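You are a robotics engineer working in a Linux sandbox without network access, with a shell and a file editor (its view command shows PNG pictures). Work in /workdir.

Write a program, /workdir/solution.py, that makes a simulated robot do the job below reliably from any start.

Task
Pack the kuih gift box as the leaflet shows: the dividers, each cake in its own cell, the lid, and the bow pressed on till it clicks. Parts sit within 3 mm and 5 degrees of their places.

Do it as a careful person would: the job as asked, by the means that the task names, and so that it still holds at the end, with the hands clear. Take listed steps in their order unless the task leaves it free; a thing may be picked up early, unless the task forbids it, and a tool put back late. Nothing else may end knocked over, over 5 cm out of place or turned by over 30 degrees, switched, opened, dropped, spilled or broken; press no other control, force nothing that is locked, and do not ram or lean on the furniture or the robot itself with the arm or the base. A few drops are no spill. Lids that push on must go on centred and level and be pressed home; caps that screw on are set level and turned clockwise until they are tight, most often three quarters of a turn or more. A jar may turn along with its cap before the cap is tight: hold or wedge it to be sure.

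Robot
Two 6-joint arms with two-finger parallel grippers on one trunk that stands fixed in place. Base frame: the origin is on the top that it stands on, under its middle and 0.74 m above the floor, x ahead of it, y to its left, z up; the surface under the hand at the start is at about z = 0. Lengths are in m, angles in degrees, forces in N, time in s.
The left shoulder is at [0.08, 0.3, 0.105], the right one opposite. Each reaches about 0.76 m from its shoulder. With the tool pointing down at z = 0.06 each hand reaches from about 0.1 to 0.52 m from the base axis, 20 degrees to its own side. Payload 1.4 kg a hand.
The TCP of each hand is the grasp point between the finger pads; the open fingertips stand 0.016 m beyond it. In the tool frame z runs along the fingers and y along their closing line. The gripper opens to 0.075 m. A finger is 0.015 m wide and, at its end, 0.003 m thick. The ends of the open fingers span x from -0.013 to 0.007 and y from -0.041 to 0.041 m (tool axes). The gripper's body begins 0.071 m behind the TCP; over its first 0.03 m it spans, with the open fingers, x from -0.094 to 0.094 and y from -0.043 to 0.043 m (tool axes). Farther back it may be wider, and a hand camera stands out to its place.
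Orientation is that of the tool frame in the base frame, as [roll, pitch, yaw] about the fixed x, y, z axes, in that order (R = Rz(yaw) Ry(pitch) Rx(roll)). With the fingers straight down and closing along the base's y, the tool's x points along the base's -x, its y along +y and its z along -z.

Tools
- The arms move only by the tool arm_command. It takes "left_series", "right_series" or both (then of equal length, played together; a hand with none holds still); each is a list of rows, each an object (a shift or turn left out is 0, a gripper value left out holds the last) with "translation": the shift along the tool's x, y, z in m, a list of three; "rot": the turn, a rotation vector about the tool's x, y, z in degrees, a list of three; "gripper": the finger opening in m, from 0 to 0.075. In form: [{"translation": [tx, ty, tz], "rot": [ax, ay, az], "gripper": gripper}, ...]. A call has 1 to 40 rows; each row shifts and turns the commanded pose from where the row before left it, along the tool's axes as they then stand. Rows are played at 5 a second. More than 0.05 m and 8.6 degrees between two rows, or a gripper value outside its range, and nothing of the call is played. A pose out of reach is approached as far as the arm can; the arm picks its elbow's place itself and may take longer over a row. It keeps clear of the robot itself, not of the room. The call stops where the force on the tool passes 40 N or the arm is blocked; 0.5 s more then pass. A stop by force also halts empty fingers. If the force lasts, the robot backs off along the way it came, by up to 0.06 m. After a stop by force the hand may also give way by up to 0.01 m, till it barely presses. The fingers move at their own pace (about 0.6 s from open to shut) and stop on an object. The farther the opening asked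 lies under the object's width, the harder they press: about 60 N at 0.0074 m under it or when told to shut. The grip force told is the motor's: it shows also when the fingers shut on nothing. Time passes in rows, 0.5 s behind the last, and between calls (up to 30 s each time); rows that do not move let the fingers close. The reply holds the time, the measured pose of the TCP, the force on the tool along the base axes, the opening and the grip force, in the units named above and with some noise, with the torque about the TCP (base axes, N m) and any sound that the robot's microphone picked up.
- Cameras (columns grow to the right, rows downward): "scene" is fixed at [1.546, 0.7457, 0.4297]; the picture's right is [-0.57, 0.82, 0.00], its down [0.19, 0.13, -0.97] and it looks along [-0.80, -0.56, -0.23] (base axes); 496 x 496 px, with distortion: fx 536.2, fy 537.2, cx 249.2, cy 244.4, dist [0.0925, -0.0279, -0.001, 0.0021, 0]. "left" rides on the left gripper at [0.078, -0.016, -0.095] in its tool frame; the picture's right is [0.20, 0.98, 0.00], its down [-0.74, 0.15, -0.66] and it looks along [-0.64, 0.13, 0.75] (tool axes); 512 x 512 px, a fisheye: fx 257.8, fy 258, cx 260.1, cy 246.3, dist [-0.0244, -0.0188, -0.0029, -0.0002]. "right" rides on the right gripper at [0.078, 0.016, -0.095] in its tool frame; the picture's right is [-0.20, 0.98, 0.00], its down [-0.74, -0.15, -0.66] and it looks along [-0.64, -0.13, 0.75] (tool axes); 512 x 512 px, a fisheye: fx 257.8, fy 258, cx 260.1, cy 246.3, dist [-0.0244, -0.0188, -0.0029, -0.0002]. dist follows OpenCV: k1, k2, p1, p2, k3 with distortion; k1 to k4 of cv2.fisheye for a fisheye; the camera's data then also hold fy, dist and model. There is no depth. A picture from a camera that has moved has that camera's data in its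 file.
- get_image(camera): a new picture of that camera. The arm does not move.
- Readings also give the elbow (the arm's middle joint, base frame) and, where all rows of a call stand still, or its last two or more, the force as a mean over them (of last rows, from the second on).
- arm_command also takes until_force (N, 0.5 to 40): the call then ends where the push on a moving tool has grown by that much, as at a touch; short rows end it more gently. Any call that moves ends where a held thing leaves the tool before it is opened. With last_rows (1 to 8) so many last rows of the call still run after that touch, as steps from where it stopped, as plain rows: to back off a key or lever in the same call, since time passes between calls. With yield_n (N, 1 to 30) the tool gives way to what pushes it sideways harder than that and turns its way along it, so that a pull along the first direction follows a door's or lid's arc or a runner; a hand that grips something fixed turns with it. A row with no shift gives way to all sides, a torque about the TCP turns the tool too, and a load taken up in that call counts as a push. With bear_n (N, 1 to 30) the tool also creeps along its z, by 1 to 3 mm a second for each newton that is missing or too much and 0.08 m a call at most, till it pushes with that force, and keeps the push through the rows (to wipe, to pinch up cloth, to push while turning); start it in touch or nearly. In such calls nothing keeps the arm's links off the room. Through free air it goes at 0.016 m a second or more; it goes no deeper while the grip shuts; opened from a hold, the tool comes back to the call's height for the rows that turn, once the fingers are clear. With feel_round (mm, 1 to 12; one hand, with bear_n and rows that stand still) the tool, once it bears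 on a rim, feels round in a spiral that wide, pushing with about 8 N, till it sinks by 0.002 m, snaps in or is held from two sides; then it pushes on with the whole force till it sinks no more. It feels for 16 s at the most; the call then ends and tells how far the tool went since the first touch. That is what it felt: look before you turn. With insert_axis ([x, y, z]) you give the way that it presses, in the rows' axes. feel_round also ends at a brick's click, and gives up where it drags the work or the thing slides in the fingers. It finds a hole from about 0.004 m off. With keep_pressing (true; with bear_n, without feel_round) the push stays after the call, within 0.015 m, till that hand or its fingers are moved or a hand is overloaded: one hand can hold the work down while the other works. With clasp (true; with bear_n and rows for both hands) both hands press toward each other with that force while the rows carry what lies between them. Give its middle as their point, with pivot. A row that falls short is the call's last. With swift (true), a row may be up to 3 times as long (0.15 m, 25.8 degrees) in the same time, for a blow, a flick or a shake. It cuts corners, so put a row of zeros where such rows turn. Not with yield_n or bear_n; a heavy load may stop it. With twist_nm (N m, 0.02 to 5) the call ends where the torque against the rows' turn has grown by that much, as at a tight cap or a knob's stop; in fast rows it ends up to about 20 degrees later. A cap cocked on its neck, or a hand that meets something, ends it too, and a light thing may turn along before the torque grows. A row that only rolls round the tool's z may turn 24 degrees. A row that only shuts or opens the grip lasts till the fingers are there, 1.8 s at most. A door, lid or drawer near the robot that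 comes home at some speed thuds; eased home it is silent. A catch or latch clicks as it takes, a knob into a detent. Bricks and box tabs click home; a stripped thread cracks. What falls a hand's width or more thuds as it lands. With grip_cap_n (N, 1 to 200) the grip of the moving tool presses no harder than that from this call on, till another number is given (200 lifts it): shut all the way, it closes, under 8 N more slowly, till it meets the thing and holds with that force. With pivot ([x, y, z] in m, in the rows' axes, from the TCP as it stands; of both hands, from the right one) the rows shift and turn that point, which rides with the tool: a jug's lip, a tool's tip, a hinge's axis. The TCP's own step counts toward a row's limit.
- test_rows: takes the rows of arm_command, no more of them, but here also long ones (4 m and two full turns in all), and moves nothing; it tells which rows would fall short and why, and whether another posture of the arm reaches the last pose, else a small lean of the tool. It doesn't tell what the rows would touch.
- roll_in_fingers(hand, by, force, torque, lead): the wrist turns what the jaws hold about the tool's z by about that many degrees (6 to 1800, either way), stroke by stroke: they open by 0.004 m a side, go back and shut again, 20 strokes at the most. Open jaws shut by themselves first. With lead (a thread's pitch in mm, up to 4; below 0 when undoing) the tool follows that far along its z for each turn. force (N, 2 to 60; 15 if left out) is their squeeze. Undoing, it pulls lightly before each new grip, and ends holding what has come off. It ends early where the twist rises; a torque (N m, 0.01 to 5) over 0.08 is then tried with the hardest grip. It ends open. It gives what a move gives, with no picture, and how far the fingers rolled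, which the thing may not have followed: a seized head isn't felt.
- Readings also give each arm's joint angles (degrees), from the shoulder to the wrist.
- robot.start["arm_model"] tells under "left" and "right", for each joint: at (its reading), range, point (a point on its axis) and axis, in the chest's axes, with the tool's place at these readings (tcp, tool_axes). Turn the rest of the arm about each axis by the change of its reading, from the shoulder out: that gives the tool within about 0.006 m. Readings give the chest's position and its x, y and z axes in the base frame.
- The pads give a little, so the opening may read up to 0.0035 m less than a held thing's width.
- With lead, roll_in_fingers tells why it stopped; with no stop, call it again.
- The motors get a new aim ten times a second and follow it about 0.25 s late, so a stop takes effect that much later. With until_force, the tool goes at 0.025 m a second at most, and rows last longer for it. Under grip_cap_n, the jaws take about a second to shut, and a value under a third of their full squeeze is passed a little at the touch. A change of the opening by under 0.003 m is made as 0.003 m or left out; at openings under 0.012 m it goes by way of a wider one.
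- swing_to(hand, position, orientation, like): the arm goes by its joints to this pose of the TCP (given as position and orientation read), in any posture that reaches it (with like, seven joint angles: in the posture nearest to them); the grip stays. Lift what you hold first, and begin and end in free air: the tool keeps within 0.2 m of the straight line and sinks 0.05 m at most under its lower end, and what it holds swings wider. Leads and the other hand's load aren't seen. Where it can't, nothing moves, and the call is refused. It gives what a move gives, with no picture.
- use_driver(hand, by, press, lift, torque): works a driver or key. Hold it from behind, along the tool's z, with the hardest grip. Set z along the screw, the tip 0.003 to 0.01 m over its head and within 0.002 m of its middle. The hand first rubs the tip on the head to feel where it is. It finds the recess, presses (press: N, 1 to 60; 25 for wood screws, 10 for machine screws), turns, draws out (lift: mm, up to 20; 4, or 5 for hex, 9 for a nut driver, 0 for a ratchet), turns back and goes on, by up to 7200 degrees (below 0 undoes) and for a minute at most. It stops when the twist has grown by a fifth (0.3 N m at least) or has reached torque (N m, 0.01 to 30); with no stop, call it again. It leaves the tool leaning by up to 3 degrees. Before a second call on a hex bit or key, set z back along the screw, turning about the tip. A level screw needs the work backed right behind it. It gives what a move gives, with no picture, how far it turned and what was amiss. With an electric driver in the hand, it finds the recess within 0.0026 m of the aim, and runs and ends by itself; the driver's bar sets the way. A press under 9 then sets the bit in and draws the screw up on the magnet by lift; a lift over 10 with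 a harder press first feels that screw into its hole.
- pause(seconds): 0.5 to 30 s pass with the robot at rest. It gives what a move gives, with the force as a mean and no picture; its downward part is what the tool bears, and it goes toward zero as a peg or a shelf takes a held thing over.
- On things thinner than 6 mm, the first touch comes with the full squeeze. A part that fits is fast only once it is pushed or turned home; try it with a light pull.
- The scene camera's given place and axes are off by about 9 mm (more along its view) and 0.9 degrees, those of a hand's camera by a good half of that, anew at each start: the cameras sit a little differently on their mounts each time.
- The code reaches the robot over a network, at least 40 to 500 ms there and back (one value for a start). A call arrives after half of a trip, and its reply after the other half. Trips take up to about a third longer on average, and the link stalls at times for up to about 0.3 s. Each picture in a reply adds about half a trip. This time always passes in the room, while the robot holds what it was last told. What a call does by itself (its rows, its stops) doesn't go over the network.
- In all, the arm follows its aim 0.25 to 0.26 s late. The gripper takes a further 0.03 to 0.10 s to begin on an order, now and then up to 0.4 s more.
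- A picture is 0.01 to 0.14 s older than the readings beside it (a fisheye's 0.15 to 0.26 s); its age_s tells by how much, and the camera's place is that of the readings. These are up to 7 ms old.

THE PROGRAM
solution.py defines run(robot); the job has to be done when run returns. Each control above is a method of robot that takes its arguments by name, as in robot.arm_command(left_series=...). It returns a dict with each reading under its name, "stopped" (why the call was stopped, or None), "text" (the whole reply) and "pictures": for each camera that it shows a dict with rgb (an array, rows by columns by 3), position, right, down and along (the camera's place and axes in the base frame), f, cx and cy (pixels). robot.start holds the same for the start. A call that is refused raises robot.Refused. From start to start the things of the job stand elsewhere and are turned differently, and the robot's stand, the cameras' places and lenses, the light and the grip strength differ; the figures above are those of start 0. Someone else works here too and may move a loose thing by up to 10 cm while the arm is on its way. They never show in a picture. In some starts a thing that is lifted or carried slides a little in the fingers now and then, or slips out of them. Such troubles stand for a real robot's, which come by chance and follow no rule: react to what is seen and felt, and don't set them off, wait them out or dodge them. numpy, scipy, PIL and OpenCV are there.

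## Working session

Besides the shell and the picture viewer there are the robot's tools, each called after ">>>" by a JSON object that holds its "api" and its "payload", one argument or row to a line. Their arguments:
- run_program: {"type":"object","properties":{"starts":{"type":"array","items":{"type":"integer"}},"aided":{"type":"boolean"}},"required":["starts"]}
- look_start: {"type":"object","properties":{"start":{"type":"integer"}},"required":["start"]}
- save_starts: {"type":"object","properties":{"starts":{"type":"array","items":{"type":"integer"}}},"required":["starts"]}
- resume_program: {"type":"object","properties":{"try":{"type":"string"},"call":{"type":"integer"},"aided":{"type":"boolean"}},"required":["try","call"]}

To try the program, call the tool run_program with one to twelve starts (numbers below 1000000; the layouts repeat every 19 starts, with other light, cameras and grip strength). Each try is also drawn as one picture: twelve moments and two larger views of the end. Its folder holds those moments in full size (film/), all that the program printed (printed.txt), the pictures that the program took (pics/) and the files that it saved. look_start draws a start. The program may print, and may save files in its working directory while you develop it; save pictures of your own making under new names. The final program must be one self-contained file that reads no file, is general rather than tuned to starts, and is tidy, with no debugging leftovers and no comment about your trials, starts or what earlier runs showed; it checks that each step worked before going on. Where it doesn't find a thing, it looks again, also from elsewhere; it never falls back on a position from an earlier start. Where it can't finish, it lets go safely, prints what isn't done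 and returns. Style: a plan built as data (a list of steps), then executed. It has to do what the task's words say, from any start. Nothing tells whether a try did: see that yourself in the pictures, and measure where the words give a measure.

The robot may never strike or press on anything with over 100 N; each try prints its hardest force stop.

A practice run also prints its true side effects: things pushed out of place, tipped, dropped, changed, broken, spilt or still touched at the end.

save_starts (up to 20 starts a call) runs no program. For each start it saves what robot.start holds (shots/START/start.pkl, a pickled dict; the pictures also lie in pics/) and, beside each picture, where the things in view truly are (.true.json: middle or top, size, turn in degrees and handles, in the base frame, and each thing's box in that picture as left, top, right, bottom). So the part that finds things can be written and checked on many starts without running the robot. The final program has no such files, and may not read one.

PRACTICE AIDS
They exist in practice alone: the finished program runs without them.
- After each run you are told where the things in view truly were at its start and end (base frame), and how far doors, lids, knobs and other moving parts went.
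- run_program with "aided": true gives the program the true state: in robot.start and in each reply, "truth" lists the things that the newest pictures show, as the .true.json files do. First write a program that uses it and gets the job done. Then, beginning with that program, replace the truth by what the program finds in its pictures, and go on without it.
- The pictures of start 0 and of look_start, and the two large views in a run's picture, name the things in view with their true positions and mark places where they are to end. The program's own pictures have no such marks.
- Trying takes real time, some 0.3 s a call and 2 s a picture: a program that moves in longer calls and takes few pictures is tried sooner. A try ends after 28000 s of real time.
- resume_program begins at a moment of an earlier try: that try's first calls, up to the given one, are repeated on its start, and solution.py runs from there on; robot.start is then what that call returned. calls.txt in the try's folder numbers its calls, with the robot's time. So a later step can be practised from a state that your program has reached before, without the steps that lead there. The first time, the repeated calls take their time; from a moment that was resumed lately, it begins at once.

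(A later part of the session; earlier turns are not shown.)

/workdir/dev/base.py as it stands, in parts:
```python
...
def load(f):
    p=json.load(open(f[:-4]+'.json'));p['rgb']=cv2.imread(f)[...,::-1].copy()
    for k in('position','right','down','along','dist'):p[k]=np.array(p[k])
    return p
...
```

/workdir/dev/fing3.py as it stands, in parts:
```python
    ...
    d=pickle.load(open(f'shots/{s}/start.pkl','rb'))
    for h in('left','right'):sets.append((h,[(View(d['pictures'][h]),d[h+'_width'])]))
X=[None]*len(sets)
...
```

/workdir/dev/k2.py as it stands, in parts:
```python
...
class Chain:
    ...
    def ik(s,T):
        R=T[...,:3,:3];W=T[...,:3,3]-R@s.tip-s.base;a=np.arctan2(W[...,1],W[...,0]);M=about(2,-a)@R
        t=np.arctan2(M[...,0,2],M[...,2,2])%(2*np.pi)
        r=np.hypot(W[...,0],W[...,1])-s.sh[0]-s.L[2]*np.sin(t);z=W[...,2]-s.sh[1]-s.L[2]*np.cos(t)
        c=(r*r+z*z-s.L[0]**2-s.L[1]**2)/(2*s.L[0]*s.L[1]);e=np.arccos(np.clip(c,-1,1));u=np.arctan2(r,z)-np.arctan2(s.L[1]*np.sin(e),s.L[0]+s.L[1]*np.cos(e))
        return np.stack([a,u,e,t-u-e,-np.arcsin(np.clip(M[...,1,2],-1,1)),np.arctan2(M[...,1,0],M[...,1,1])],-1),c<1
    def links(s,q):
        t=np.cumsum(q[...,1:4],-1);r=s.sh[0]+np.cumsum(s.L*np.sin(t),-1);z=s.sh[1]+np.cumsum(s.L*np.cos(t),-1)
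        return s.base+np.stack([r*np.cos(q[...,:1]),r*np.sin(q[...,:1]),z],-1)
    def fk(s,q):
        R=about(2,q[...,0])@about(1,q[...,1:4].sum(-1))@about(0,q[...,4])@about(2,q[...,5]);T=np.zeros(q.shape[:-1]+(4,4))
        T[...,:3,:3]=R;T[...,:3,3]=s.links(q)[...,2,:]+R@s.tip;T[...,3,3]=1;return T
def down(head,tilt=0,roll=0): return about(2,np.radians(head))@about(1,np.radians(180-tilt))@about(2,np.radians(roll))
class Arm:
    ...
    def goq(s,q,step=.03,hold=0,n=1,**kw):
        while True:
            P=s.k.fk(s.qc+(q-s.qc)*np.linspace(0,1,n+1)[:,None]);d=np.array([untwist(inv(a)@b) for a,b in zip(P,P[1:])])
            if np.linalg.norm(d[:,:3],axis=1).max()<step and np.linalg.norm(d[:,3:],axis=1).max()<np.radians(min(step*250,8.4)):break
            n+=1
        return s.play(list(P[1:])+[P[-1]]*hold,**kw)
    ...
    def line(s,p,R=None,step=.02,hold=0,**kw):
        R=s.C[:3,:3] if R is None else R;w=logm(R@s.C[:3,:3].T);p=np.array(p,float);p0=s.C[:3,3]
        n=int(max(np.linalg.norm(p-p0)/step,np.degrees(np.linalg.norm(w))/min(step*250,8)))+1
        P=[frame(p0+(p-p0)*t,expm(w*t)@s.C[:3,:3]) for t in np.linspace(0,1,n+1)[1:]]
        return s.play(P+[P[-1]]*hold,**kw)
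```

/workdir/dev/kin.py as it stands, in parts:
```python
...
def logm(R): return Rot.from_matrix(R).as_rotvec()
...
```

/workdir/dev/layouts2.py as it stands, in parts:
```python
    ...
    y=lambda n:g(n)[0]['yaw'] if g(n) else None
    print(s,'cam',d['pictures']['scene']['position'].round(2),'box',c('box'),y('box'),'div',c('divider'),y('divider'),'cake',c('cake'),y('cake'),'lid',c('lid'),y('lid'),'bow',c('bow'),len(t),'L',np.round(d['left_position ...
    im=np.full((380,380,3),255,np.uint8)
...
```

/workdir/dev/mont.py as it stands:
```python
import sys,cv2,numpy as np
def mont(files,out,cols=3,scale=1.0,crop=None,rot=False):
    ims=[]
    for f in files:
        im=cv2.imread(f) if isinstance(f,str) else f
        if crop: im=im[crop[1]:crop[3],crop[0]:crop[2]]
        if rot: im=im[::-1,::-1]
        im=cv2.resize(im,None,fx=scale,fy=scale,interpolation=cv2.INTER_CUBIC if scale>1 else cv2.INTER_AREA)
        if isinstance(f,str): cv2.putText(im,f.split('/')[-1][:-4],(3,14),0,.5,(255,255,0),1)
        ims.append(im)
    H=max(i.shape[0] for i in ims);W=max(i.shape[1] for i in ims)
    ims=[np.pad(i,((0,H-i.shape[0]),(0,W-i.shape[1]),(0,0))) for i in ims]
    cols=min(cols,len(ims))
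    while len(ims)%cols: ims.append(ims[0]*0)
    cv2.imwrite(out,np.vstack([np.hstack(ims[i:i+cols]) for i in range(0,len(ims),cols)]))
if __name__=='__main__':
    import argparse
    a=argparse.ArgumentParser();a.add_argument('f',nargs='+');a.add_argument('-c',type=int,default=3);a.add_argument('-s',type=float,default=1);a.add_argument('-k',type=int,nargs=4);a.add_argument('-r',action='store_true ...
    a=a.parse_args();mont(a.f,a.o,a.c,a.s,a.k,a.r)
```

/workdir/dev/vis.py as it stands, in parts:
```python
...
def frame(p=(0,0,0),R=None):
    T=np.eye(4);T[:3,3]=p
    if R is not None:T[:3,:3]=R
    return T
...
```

View /workdir/dev/v.png

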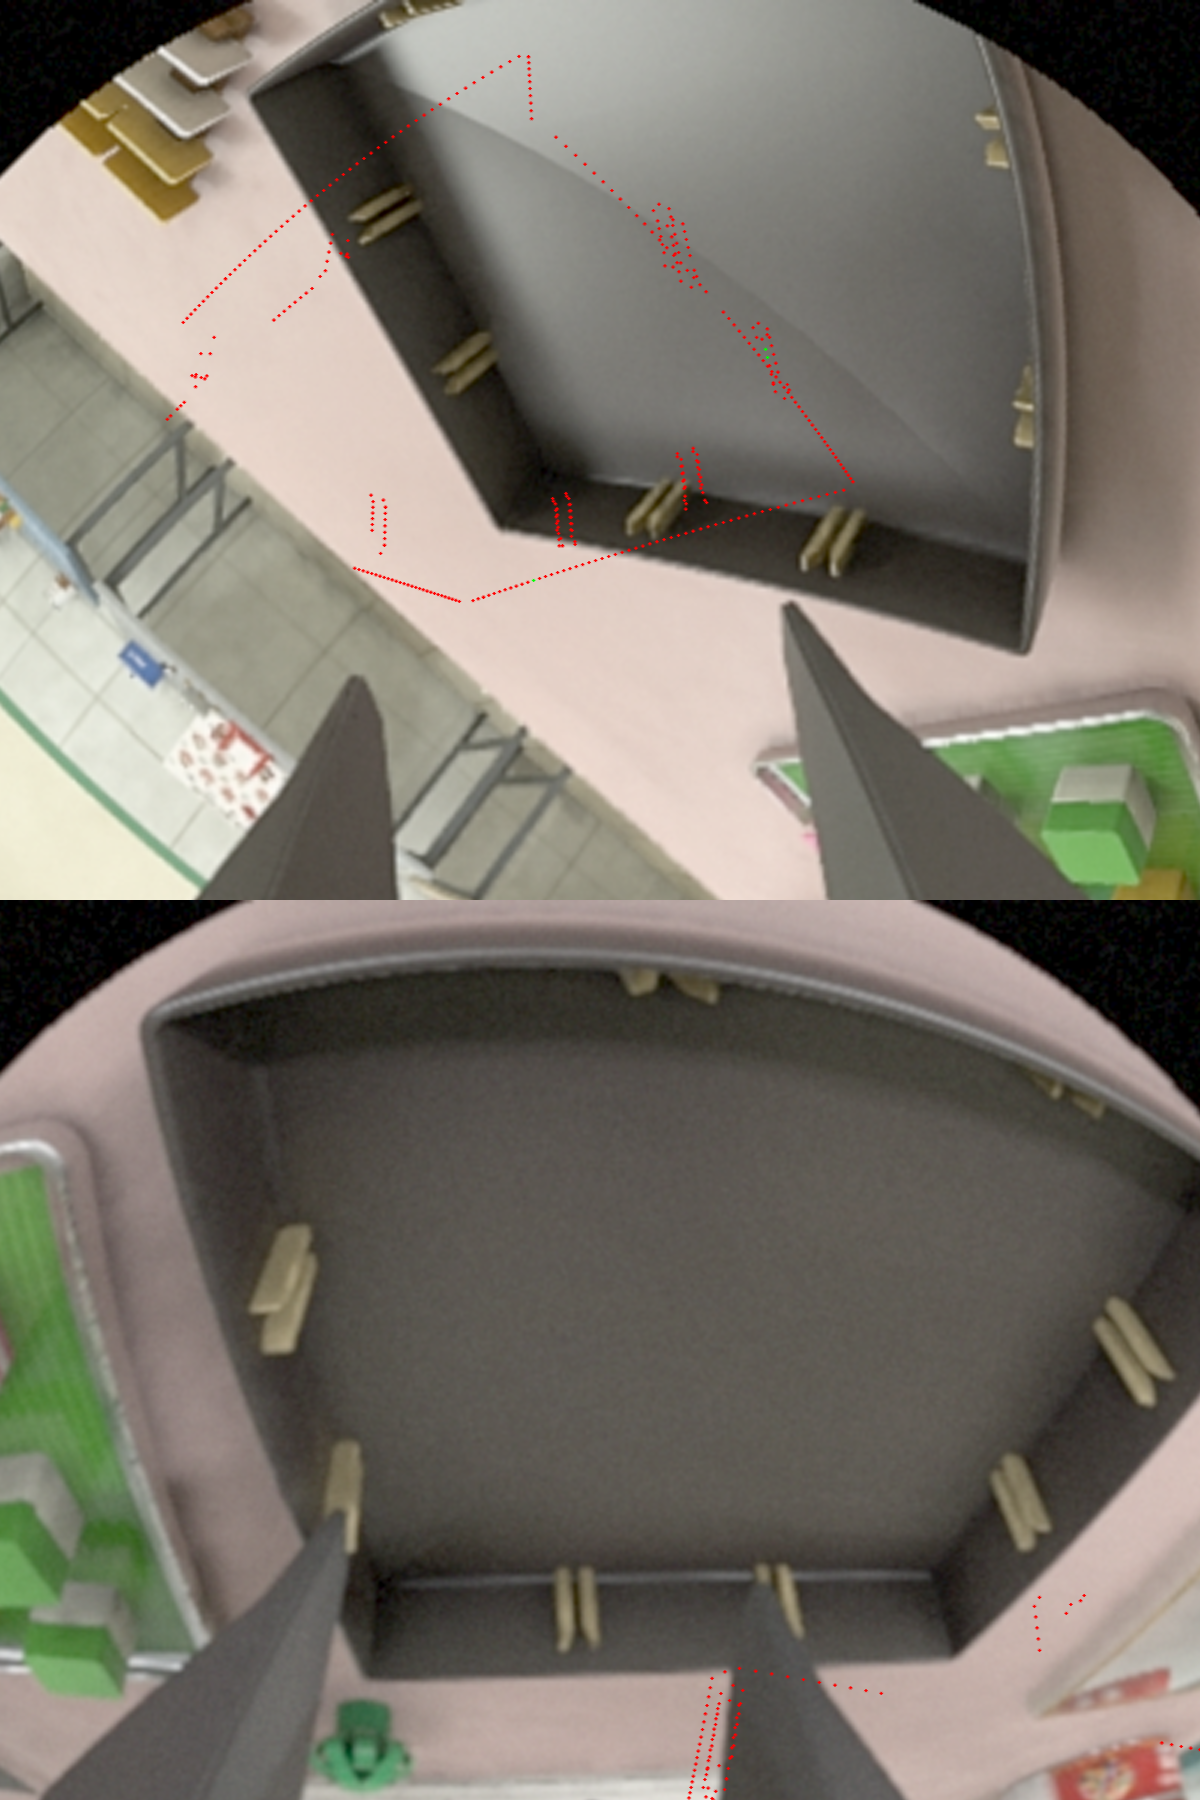

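```bash
cd /workdir; cat > dev/plot.py <<'EOF'
import numpy as np,cv2
COL=[(200,0,0),(0,0,220),(0,150,0),(0,140,220),(150,0,150),(100,100,100)]
def plot(series,W=800,H=170,step=1,dots=True):
    im=np.full((H,W,3),255,np.uint8);lo=min(np.min(s) for s in series);hi=max(np.max(s) for s in series)+1e-9
    Y=lambda v:int(H-5-(v-lo)/(hi-lo)*(H-10))
    for g in np.arange(np.ceil(lo/step),hi/step)*step:cv2.line(im,(0,Y(g)),(W,Y(g)),(215,215,215));cv2.putText(im,'%g'%g,(0,Y(g)),0,.35,(0,0,0))
    for s,c in zip(series,COL):
        p=np.array([(int(20+i*(W-25)/max(len(s)-1,1)),Y(v)) for i,v in enumerate(s)]);cv2.polylines(im,[p],False,c,1,cv2.LINE_AA)
    cv2.rectangle(im,(0,0),(W-1,H-1),(0,0,0));return im
EOF
cat > dev/fr1.py <<'EOF'
import pickle,numpy as np,cv2
from plot import plot
C=[]
for c,run in enumerate(('008_start0','008_start14')):
    L=pickle.load(open(f'runs/{run}/log.pkl','rb'));q=np.degrees([l['q'] for l in L]);qc=np.degrees([l['qc'] for l in L]);n=len(L)//3
    ref=np.repeat(qc[::n],n,0)
    C.append(np.vstack([plot([qc[:,j]-ref[:,j],q[:,j]-ref[:,j]]) for j in range(6)]))
cv2.imwrite('dev/v.png',np.hstack(C))
EOF
python3 dev/fr1.py
```

```text
(no output)
```

View /workdir/dev/v.png

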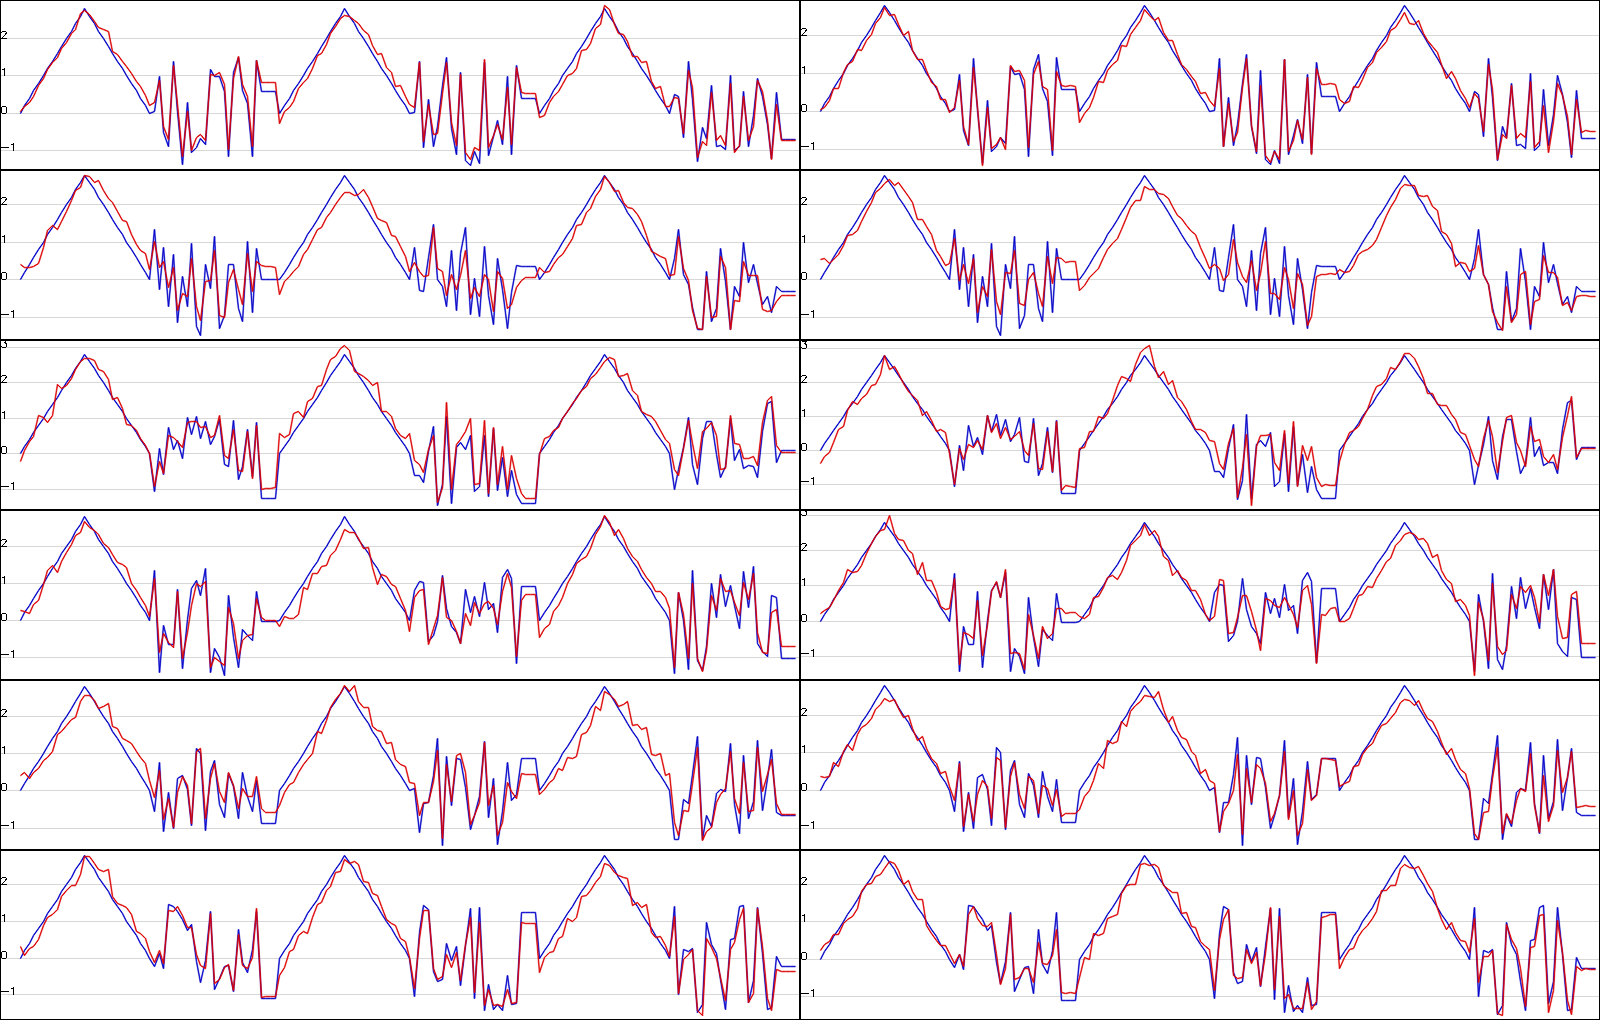

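```bash
cd /workdir; cat > dev/fr2.py <<'EOF'
import pickle,sys;sys.path.insert(0,'/workdir/dev')
from k2 import *
from scipy.optimize import least_squares
np.set_printoptions(precision=2,suppress=True,linewidth=170)
k=Chain(pickle.load(open('shots/0/start.pkl','rb')),'left')
for c,run in enumerate(('008_start0','008_start14')):
    L=pickle.load(open(f'runs/{run}/log.pkl','rb'));n=len(L)//3
    for b in range(3):
        B=L[b*n+1:b*n+n-3];q=np.degrees([l['q'] for l in B]);qc=np.degrees([l['qc'] for l in B]);q0=np.degrees([l['q0'] for l in B])
        pred=lambda x:np.clip(q0,qc+x[:6]-x[6:],qc+x[:6]+x[6:])
        f=least_squares(lambda x:(pred(x)-q).ravel(),np.r_[np.zeros(6),np.full(6,.2)])
        E=np.array([np.r_[(A[:3,3]-Bb[:3,3])*1e3,np.degrees(logm(A[:3,:3]@Bb[:3,:3].T))] for A,Bb in zip(k.fk(np.radians(q)),k.fk(np.radians(pred(f.x))))])
        print(run,b,'bias',f.x[:6],'fric',f.x[6:],'res',(q-pred(f.x)).std(0));print('     cart ramp',E[:28].std(0),'rand1',E[28::2].std(0),'rand3',E[29::2].std(0),'lag1',np.array([np.corrcoef(E[1:,i],E[:-1,i])[0,1] for i in range(3)]))
        if b==0 and c==0:print(E[:28].T)
EOF
python3 dev/fr2.py
```

```text
008_start0 0 bias [0.07 0.09 0.03 0.02 0.06 0.02] fric [0.13 0.35 0.12 0.21 0.25 0.18] res [0.09 0.12 0.15 0.12 0.14 0.14]
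     cart ramp [0.62 0.43 0.76 0.14 0.19 0.12] rand1 [0.38 0.53 0.61 0.17 0.13 0.14] rand3 [0.52 0.61 0.51 0.13 0.18 0.17] lag1 [-0.08  0.09  0.24]
[[ 0.27  0.   -0.2  -1.41 -0.41 -0.38  0.48 -1.36  0.62 -0.24 -0.25 -0.84 -0.18 -0.28  0.6  -0.02  0.18 -0.01 -0.25  1.06  0.02  0.01  0.76  0.2   0.49  0.69  0.59
   1.32]
 [-0.21  0.09 -0.91  0.33  0.06  0.63  0.43 -0.34 -0.03  0.05  0.36  0.28  0.69  0.44 -0.8  -0.38  0.09  0.29  0.98 -0.72 -0.2   0.31  0.04 -0.05 -0.27 -0.01 -0.24
  -0.26]
 [ 0.49 -0.15  0.04 -0.9  -0.36 -1.06  0.19 -1.31  0.35 -0.5  -0.93 -1.68 -0.75 -1.17 -0.    0.53 -0.46 -0.38 -0.24  0.69 -0.15  0.57  0.72  0.3   0.94  0.92  0.16
   1.58]
 [-0.15  0.14 -0.09  0.05  0.05  0.22  0.15 -0.09 -0.    0.09  0.15  0.32  0.03  0.11 -0.04  0.08  0.22 -0.06 -0.18  0.12  0.02  0.09 -0.04 -0.16 -0.21 -0.22 -0.21
  -0.09]
 [-0.1  -0.04  0.02  0.19  0.2   0.43  0.03  0.17 -0.11  0.11  0.19  0.35  0.14  0.27 -0.2  -0.2  -0.06 -0.05  0.08 -0.27 -0.03 -0.04 -0.01 -0.04 -0.16 -0.14 -0.02
  -0.44]
 [ 0.28 -0.05  0.02  0.15 -0.04 -0.02  0.09  0.07 -0.02 -0.01  0.1   0.21  0.3  -0.1  -0.1  -0.1  -0.09 -0.11 -0.22  0.    0.09 -0.01 -0.13 -0.15  0.13  0.02 -0.09
   0.02]]
008_start0 1 bias [ 0.05  0.    0.24 -0.15  0.04 -0.05] fric [0.18 0.41 0.03 0.19 0.24 0.19] res [0.09 0.12 0.18 0.2  0.14 0.12]
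     cart ramp [0.54 0.62 1.05 0.09 0.19 0.13] rand1 [0.61 0.71 1.2  0.11 0.17 0.16] rand3 [0.61 0.75 1.38 0.08 0.22 0.14] lag1 [0.06 0.08 0.12]
008_start0 2 bias [-0.05 -0.07  0.16 -0.02  0.03 -0.1 ] fric [0.16 0.2  0.17 0.21 0.31 0.18] res [0.11 0.12 0.14 0.14 0.17 0.14]
     cart ramp [0.46 0.56 0.48 0.15 0.17 0.13] rand1 [0.33 0.54 0.25 0.13 0.13 0.14] rand3 [0.42 0.42 0.61 0.18 0.16 0.14] lag1 [0.34 0.2  0.1 ]
008_start14 0 bias [-0.02  0.11 -0.08  0.04 -0.03 -0.  ] fric [0.09 0.33 0.15 0.15 0.16 0.16] res [0.11 0.13 0.15 0.17 0.12 0.14]
     cart ramp [0.75 0.46 0.78 0.12 0.23 0.15] rand1 [0.88 0.75 0.37 0.08 0.19 0.15] rand3 [0.54 0.64 0.75 0.11 0.18 0.16] lag1 [ 0.05 -0.07  0.25]
008_start14 1 bias [-0.02  0.    0.17 -0.05 -0.02 -0.02] fric [0.14 0.41 0.13 0.17 0.2  0.15] res [0.1  0.11 0.24 0.22 0.14 0.13]
     cart ramp [0.71 0.7  1.06 0.12 0.19 0.12] rand1 [0.8  0.89 1.29 0.11 0.18 0.16] rand3 [0.91 0.76 1.24 0.1  0.25 0.12] lag1 [0.33 0.04 0.13]
008_start14 2 bias [-0.02 -0.1   0.13  0.03 -0.03 -0.05] fric [0.13 0.24 0.13 0.27 0.16 0.18] res [0.11 0.14 0.19 0.16 0.13 0.13]
     cart ramp [0.46 0.42 0.52 0.14 0.13 0.14] rand1 [0.68 0.91 1.07 0.12 0.14 0.1 ] rand3 [0.97 0.82 0.9  0.22 0.21 0.18] lag1 [ 0.01 -0.11 -0.05]
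```

```bash
cd /workdir
ls runs/004_start0/pics runs/005_start0/pics | grep png | tr '\n' ' '; python3 dev/mont.py runs/005_start0/pics/*t.png -c 5 -s .7 -r
```

```text
000_left.png 000_right.png 000_scene.png 010_left.png 013_left.png 018_left.png 023_right.png 000_left.png 000_right.png 000_scene.png 004_left.png 008_left.png 011_left.png 014_left.png 018_left.png 021_left.png 025_left.png 028_left.png 031_left.png 035_left.png 038_left.png 042_left.png 045_right.png 048_right.png 052_right.png 053_scene.png 
```

View /workdir/dev/v.png

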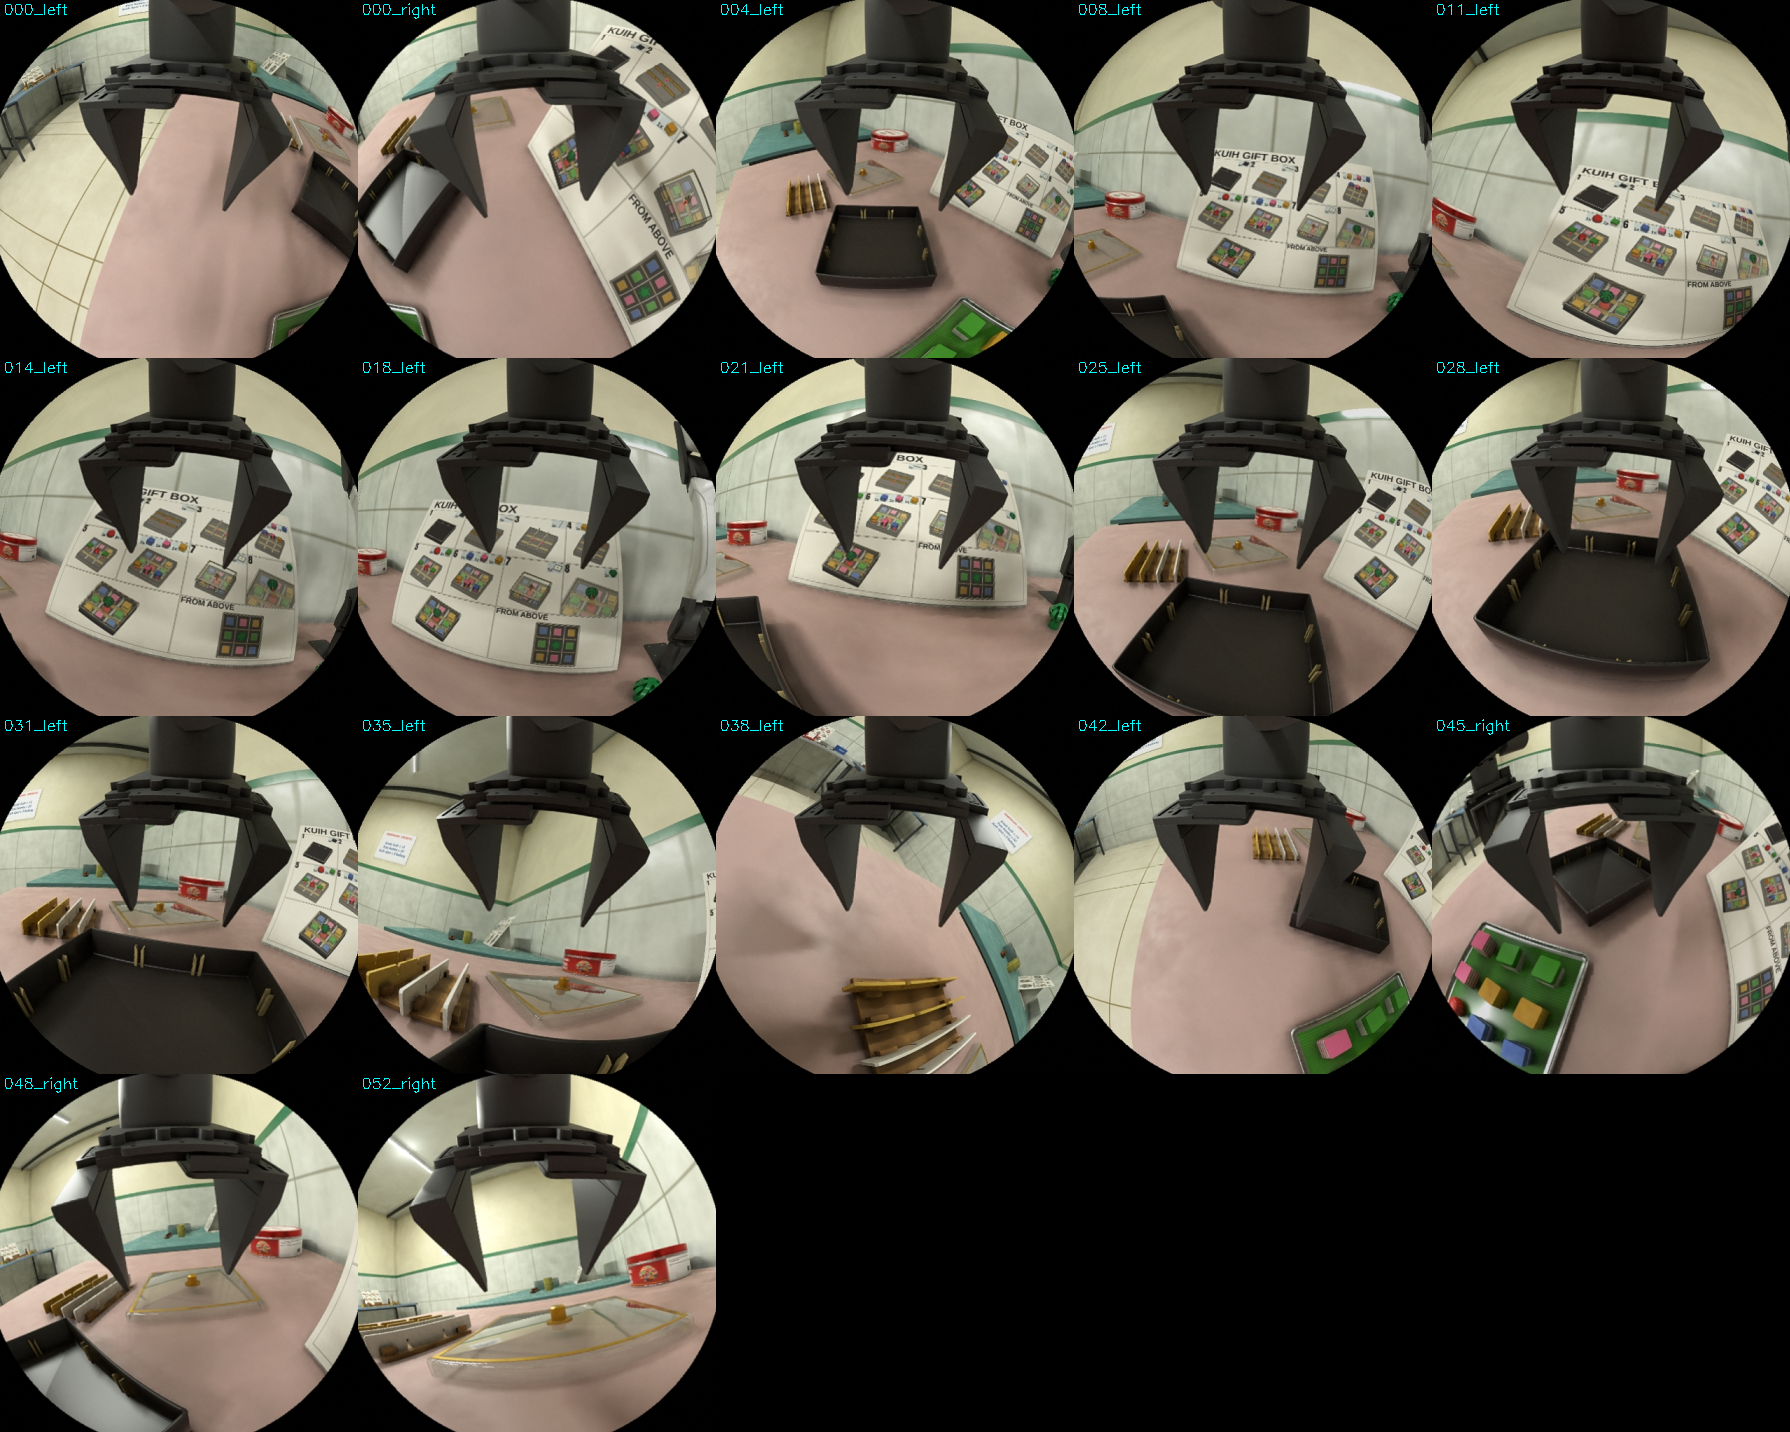

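```bash
cd /workdir; python3 - <<'EOF'
import sys;sys.path.insert(0,'dev')
from mont import mont
import cv2
ims=[]
for s in (1,2,6,7,8,13,15,16,17,18):
    im=cv2.imread(f'shots/{s}/pics/000_scene.png');cv2.putText(im,str(s),(5,25),0,.9,(0,0,255),2);ims.append(im)
mont(ims,'dev/v.png',5,.75)
EOF
```

```text
(no output)
```

View /workdir/dev/v.png

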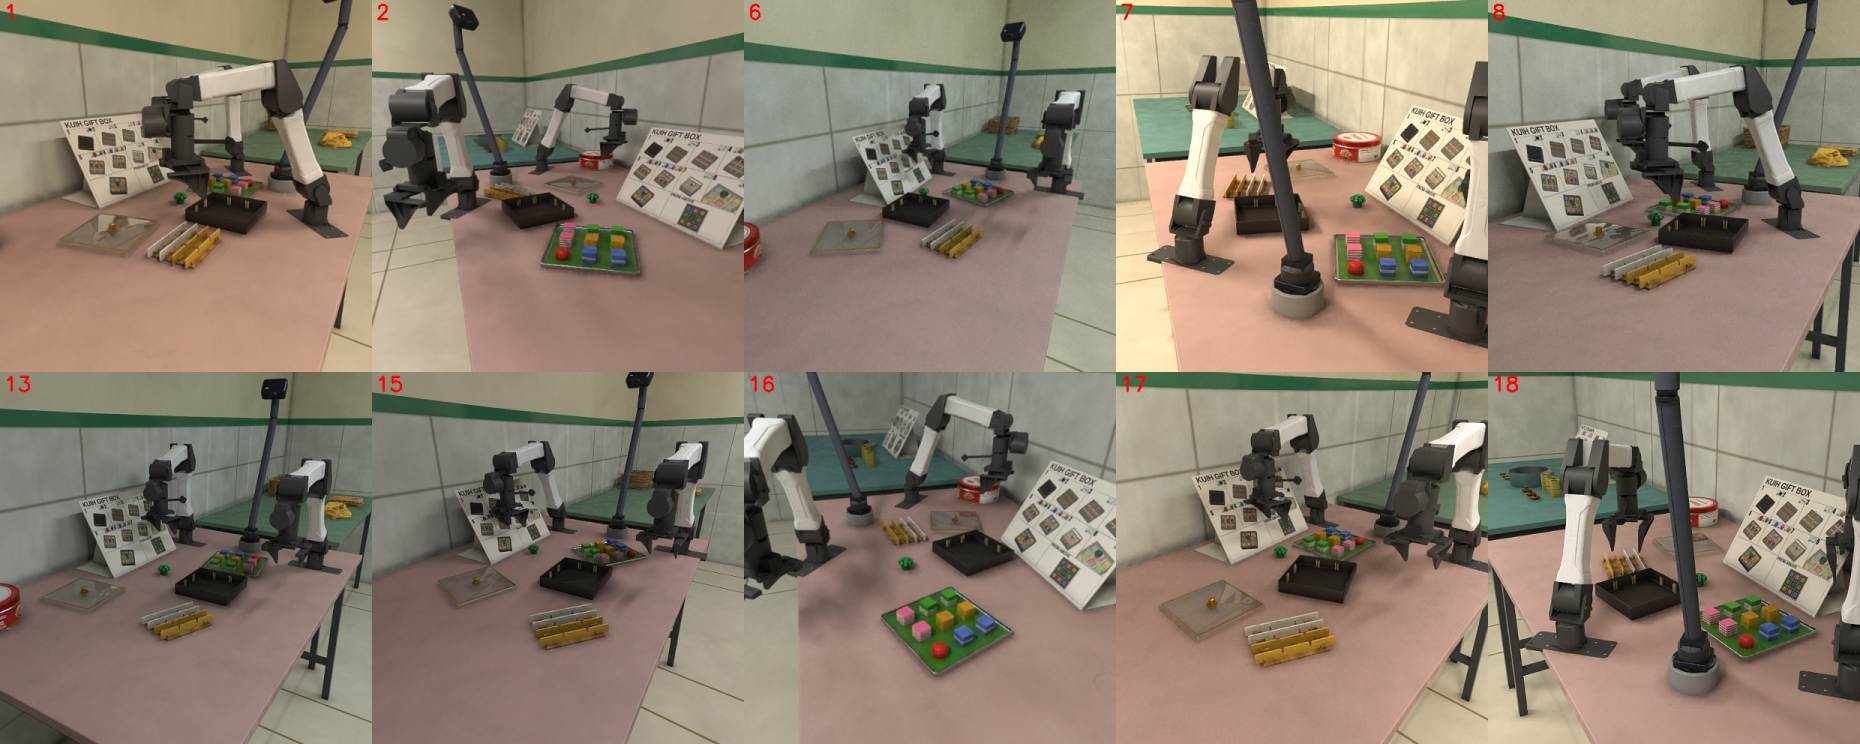

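```bash
cd /workdir; cat > solution.py <<'EOF'
import sys,pickle
sys.path.insert(0,'/workdir/dev')
from k2 import *
def run(robot):
    A={h:Arm(robot,h) for h in('left','right')};log=[];TR={}
    def shot(a,tag):
        r=robot.get_image(camera=a.hand)
        for t in r['truth']:
            if not any(u['name']==t['name'] and np.linalg.norm(np.subtract(u['centre'],t['centre']))<.01 for u in TR.values()):TR[len(TR)]=t
        log.append(dict(tag=tag,hand=a.hand,pic=r['pictures'][a.hand],q=a.q.copy(),qc=a.qc.copy(),T=a.T,w=a.w,truth=r['truth'],other=[b.q.copy() for b in A.values() if b is not a][0]))
    def polar(a,az,r,z,tilt,roll=0):
        return a.k.ik(frame(a.k.base+[r*np.cos(np.radians(az)),r*np.sin(np.radians(az)),z],down(az,tilt,roll)))[0]
    for a in A.values():
        az=np.degrees(a.q[0]);a.goq(polar(a,az,.33,.2,15),step=.045);a.goq(polar(a,az,.22,.32,45),step=.045)
    for a,s in zip(A.values(),(-1,1)):
        for az,r,z,t,w in((0,.22,.32,45,.075),(35,.28,.25,22,.05),(65,.27,.25,22,.03),(35,.3,.32,50,.015),(-15 if s<0 else 10,.28,.25,22,.075)):
            a.goq(polar(a,s*az,r,z,t),step=.045,grip=w,hold=1);shot(a,'survey')
        a.goq(polar(a,0,.2,.32,45),step=.045)
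    rng=np.random.default_rng(int(robot.start['left_position'][0]*1e5))
    g=lambda n:np.mean([t['centre'] for t in TR.values() if n in t['name']],0)
    for n,cnt in(('divider',4),('cake',3),('lid',3),('bow',3)):
        c=g(n);a=min(A.values(),key=lambda a:np.linalg.norm(a.k.base-c)+(.1 if a.hand=='right' and n!='lid' else 0));d=c-a.k.base;az=np.degrees(np.arctan2(d[1],d[0]));home=a.qc.copy();k=0
        a.goq(polar(a,az,.27,.25,25),step=.045)
        for it in range(4000):
            p=c+[rng.uniform(-.14,.1),rng.uniform(-.1,.1),0];p[2]=rng.uniform(.065,.13)
            R=down(az+rng.uniform(-45,45),rng.uniform(-10,58),rng.uniform(-30,30));q,ok=a.k.ik(frame(p,R))
            if not ok or q[2]<.2 or (q<a.k.rng[:,0]+.05).any() or (q>a.k.rng[:,1]-.05).any():continue
            cam=p+R@[.078,0,-.095];d=c-cam;dist=np.linalg.norm(d);d/=dist
            if d@R@[-.3,0,.95]<np.cos(np.radians(20)) or dist>.17+it*.0001 or cam[2]<.075:continue
            P=a.k.fk(a.qc+(q-a.qc)*np.linspace(0,1,10)[:,None])
            if P[:,2,3].min()<.064:continue
            if a.hand=='right' and abs(g('cake')[0])<.35 and min(p[1],cam[1],a.k.links(q)[2,1])<c[1]-.03:continue
            a.goq(q,step=.045,hold=1);shot(a,n);k+=1
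            if k==cnt:break
        a.goq(polar(a,az,.27,.25,25),step=.045);a.goq(home,step=.045)
    pickle.dump(log,open('log.pkl','wb'))
EOF
```

```text
(no output)
```

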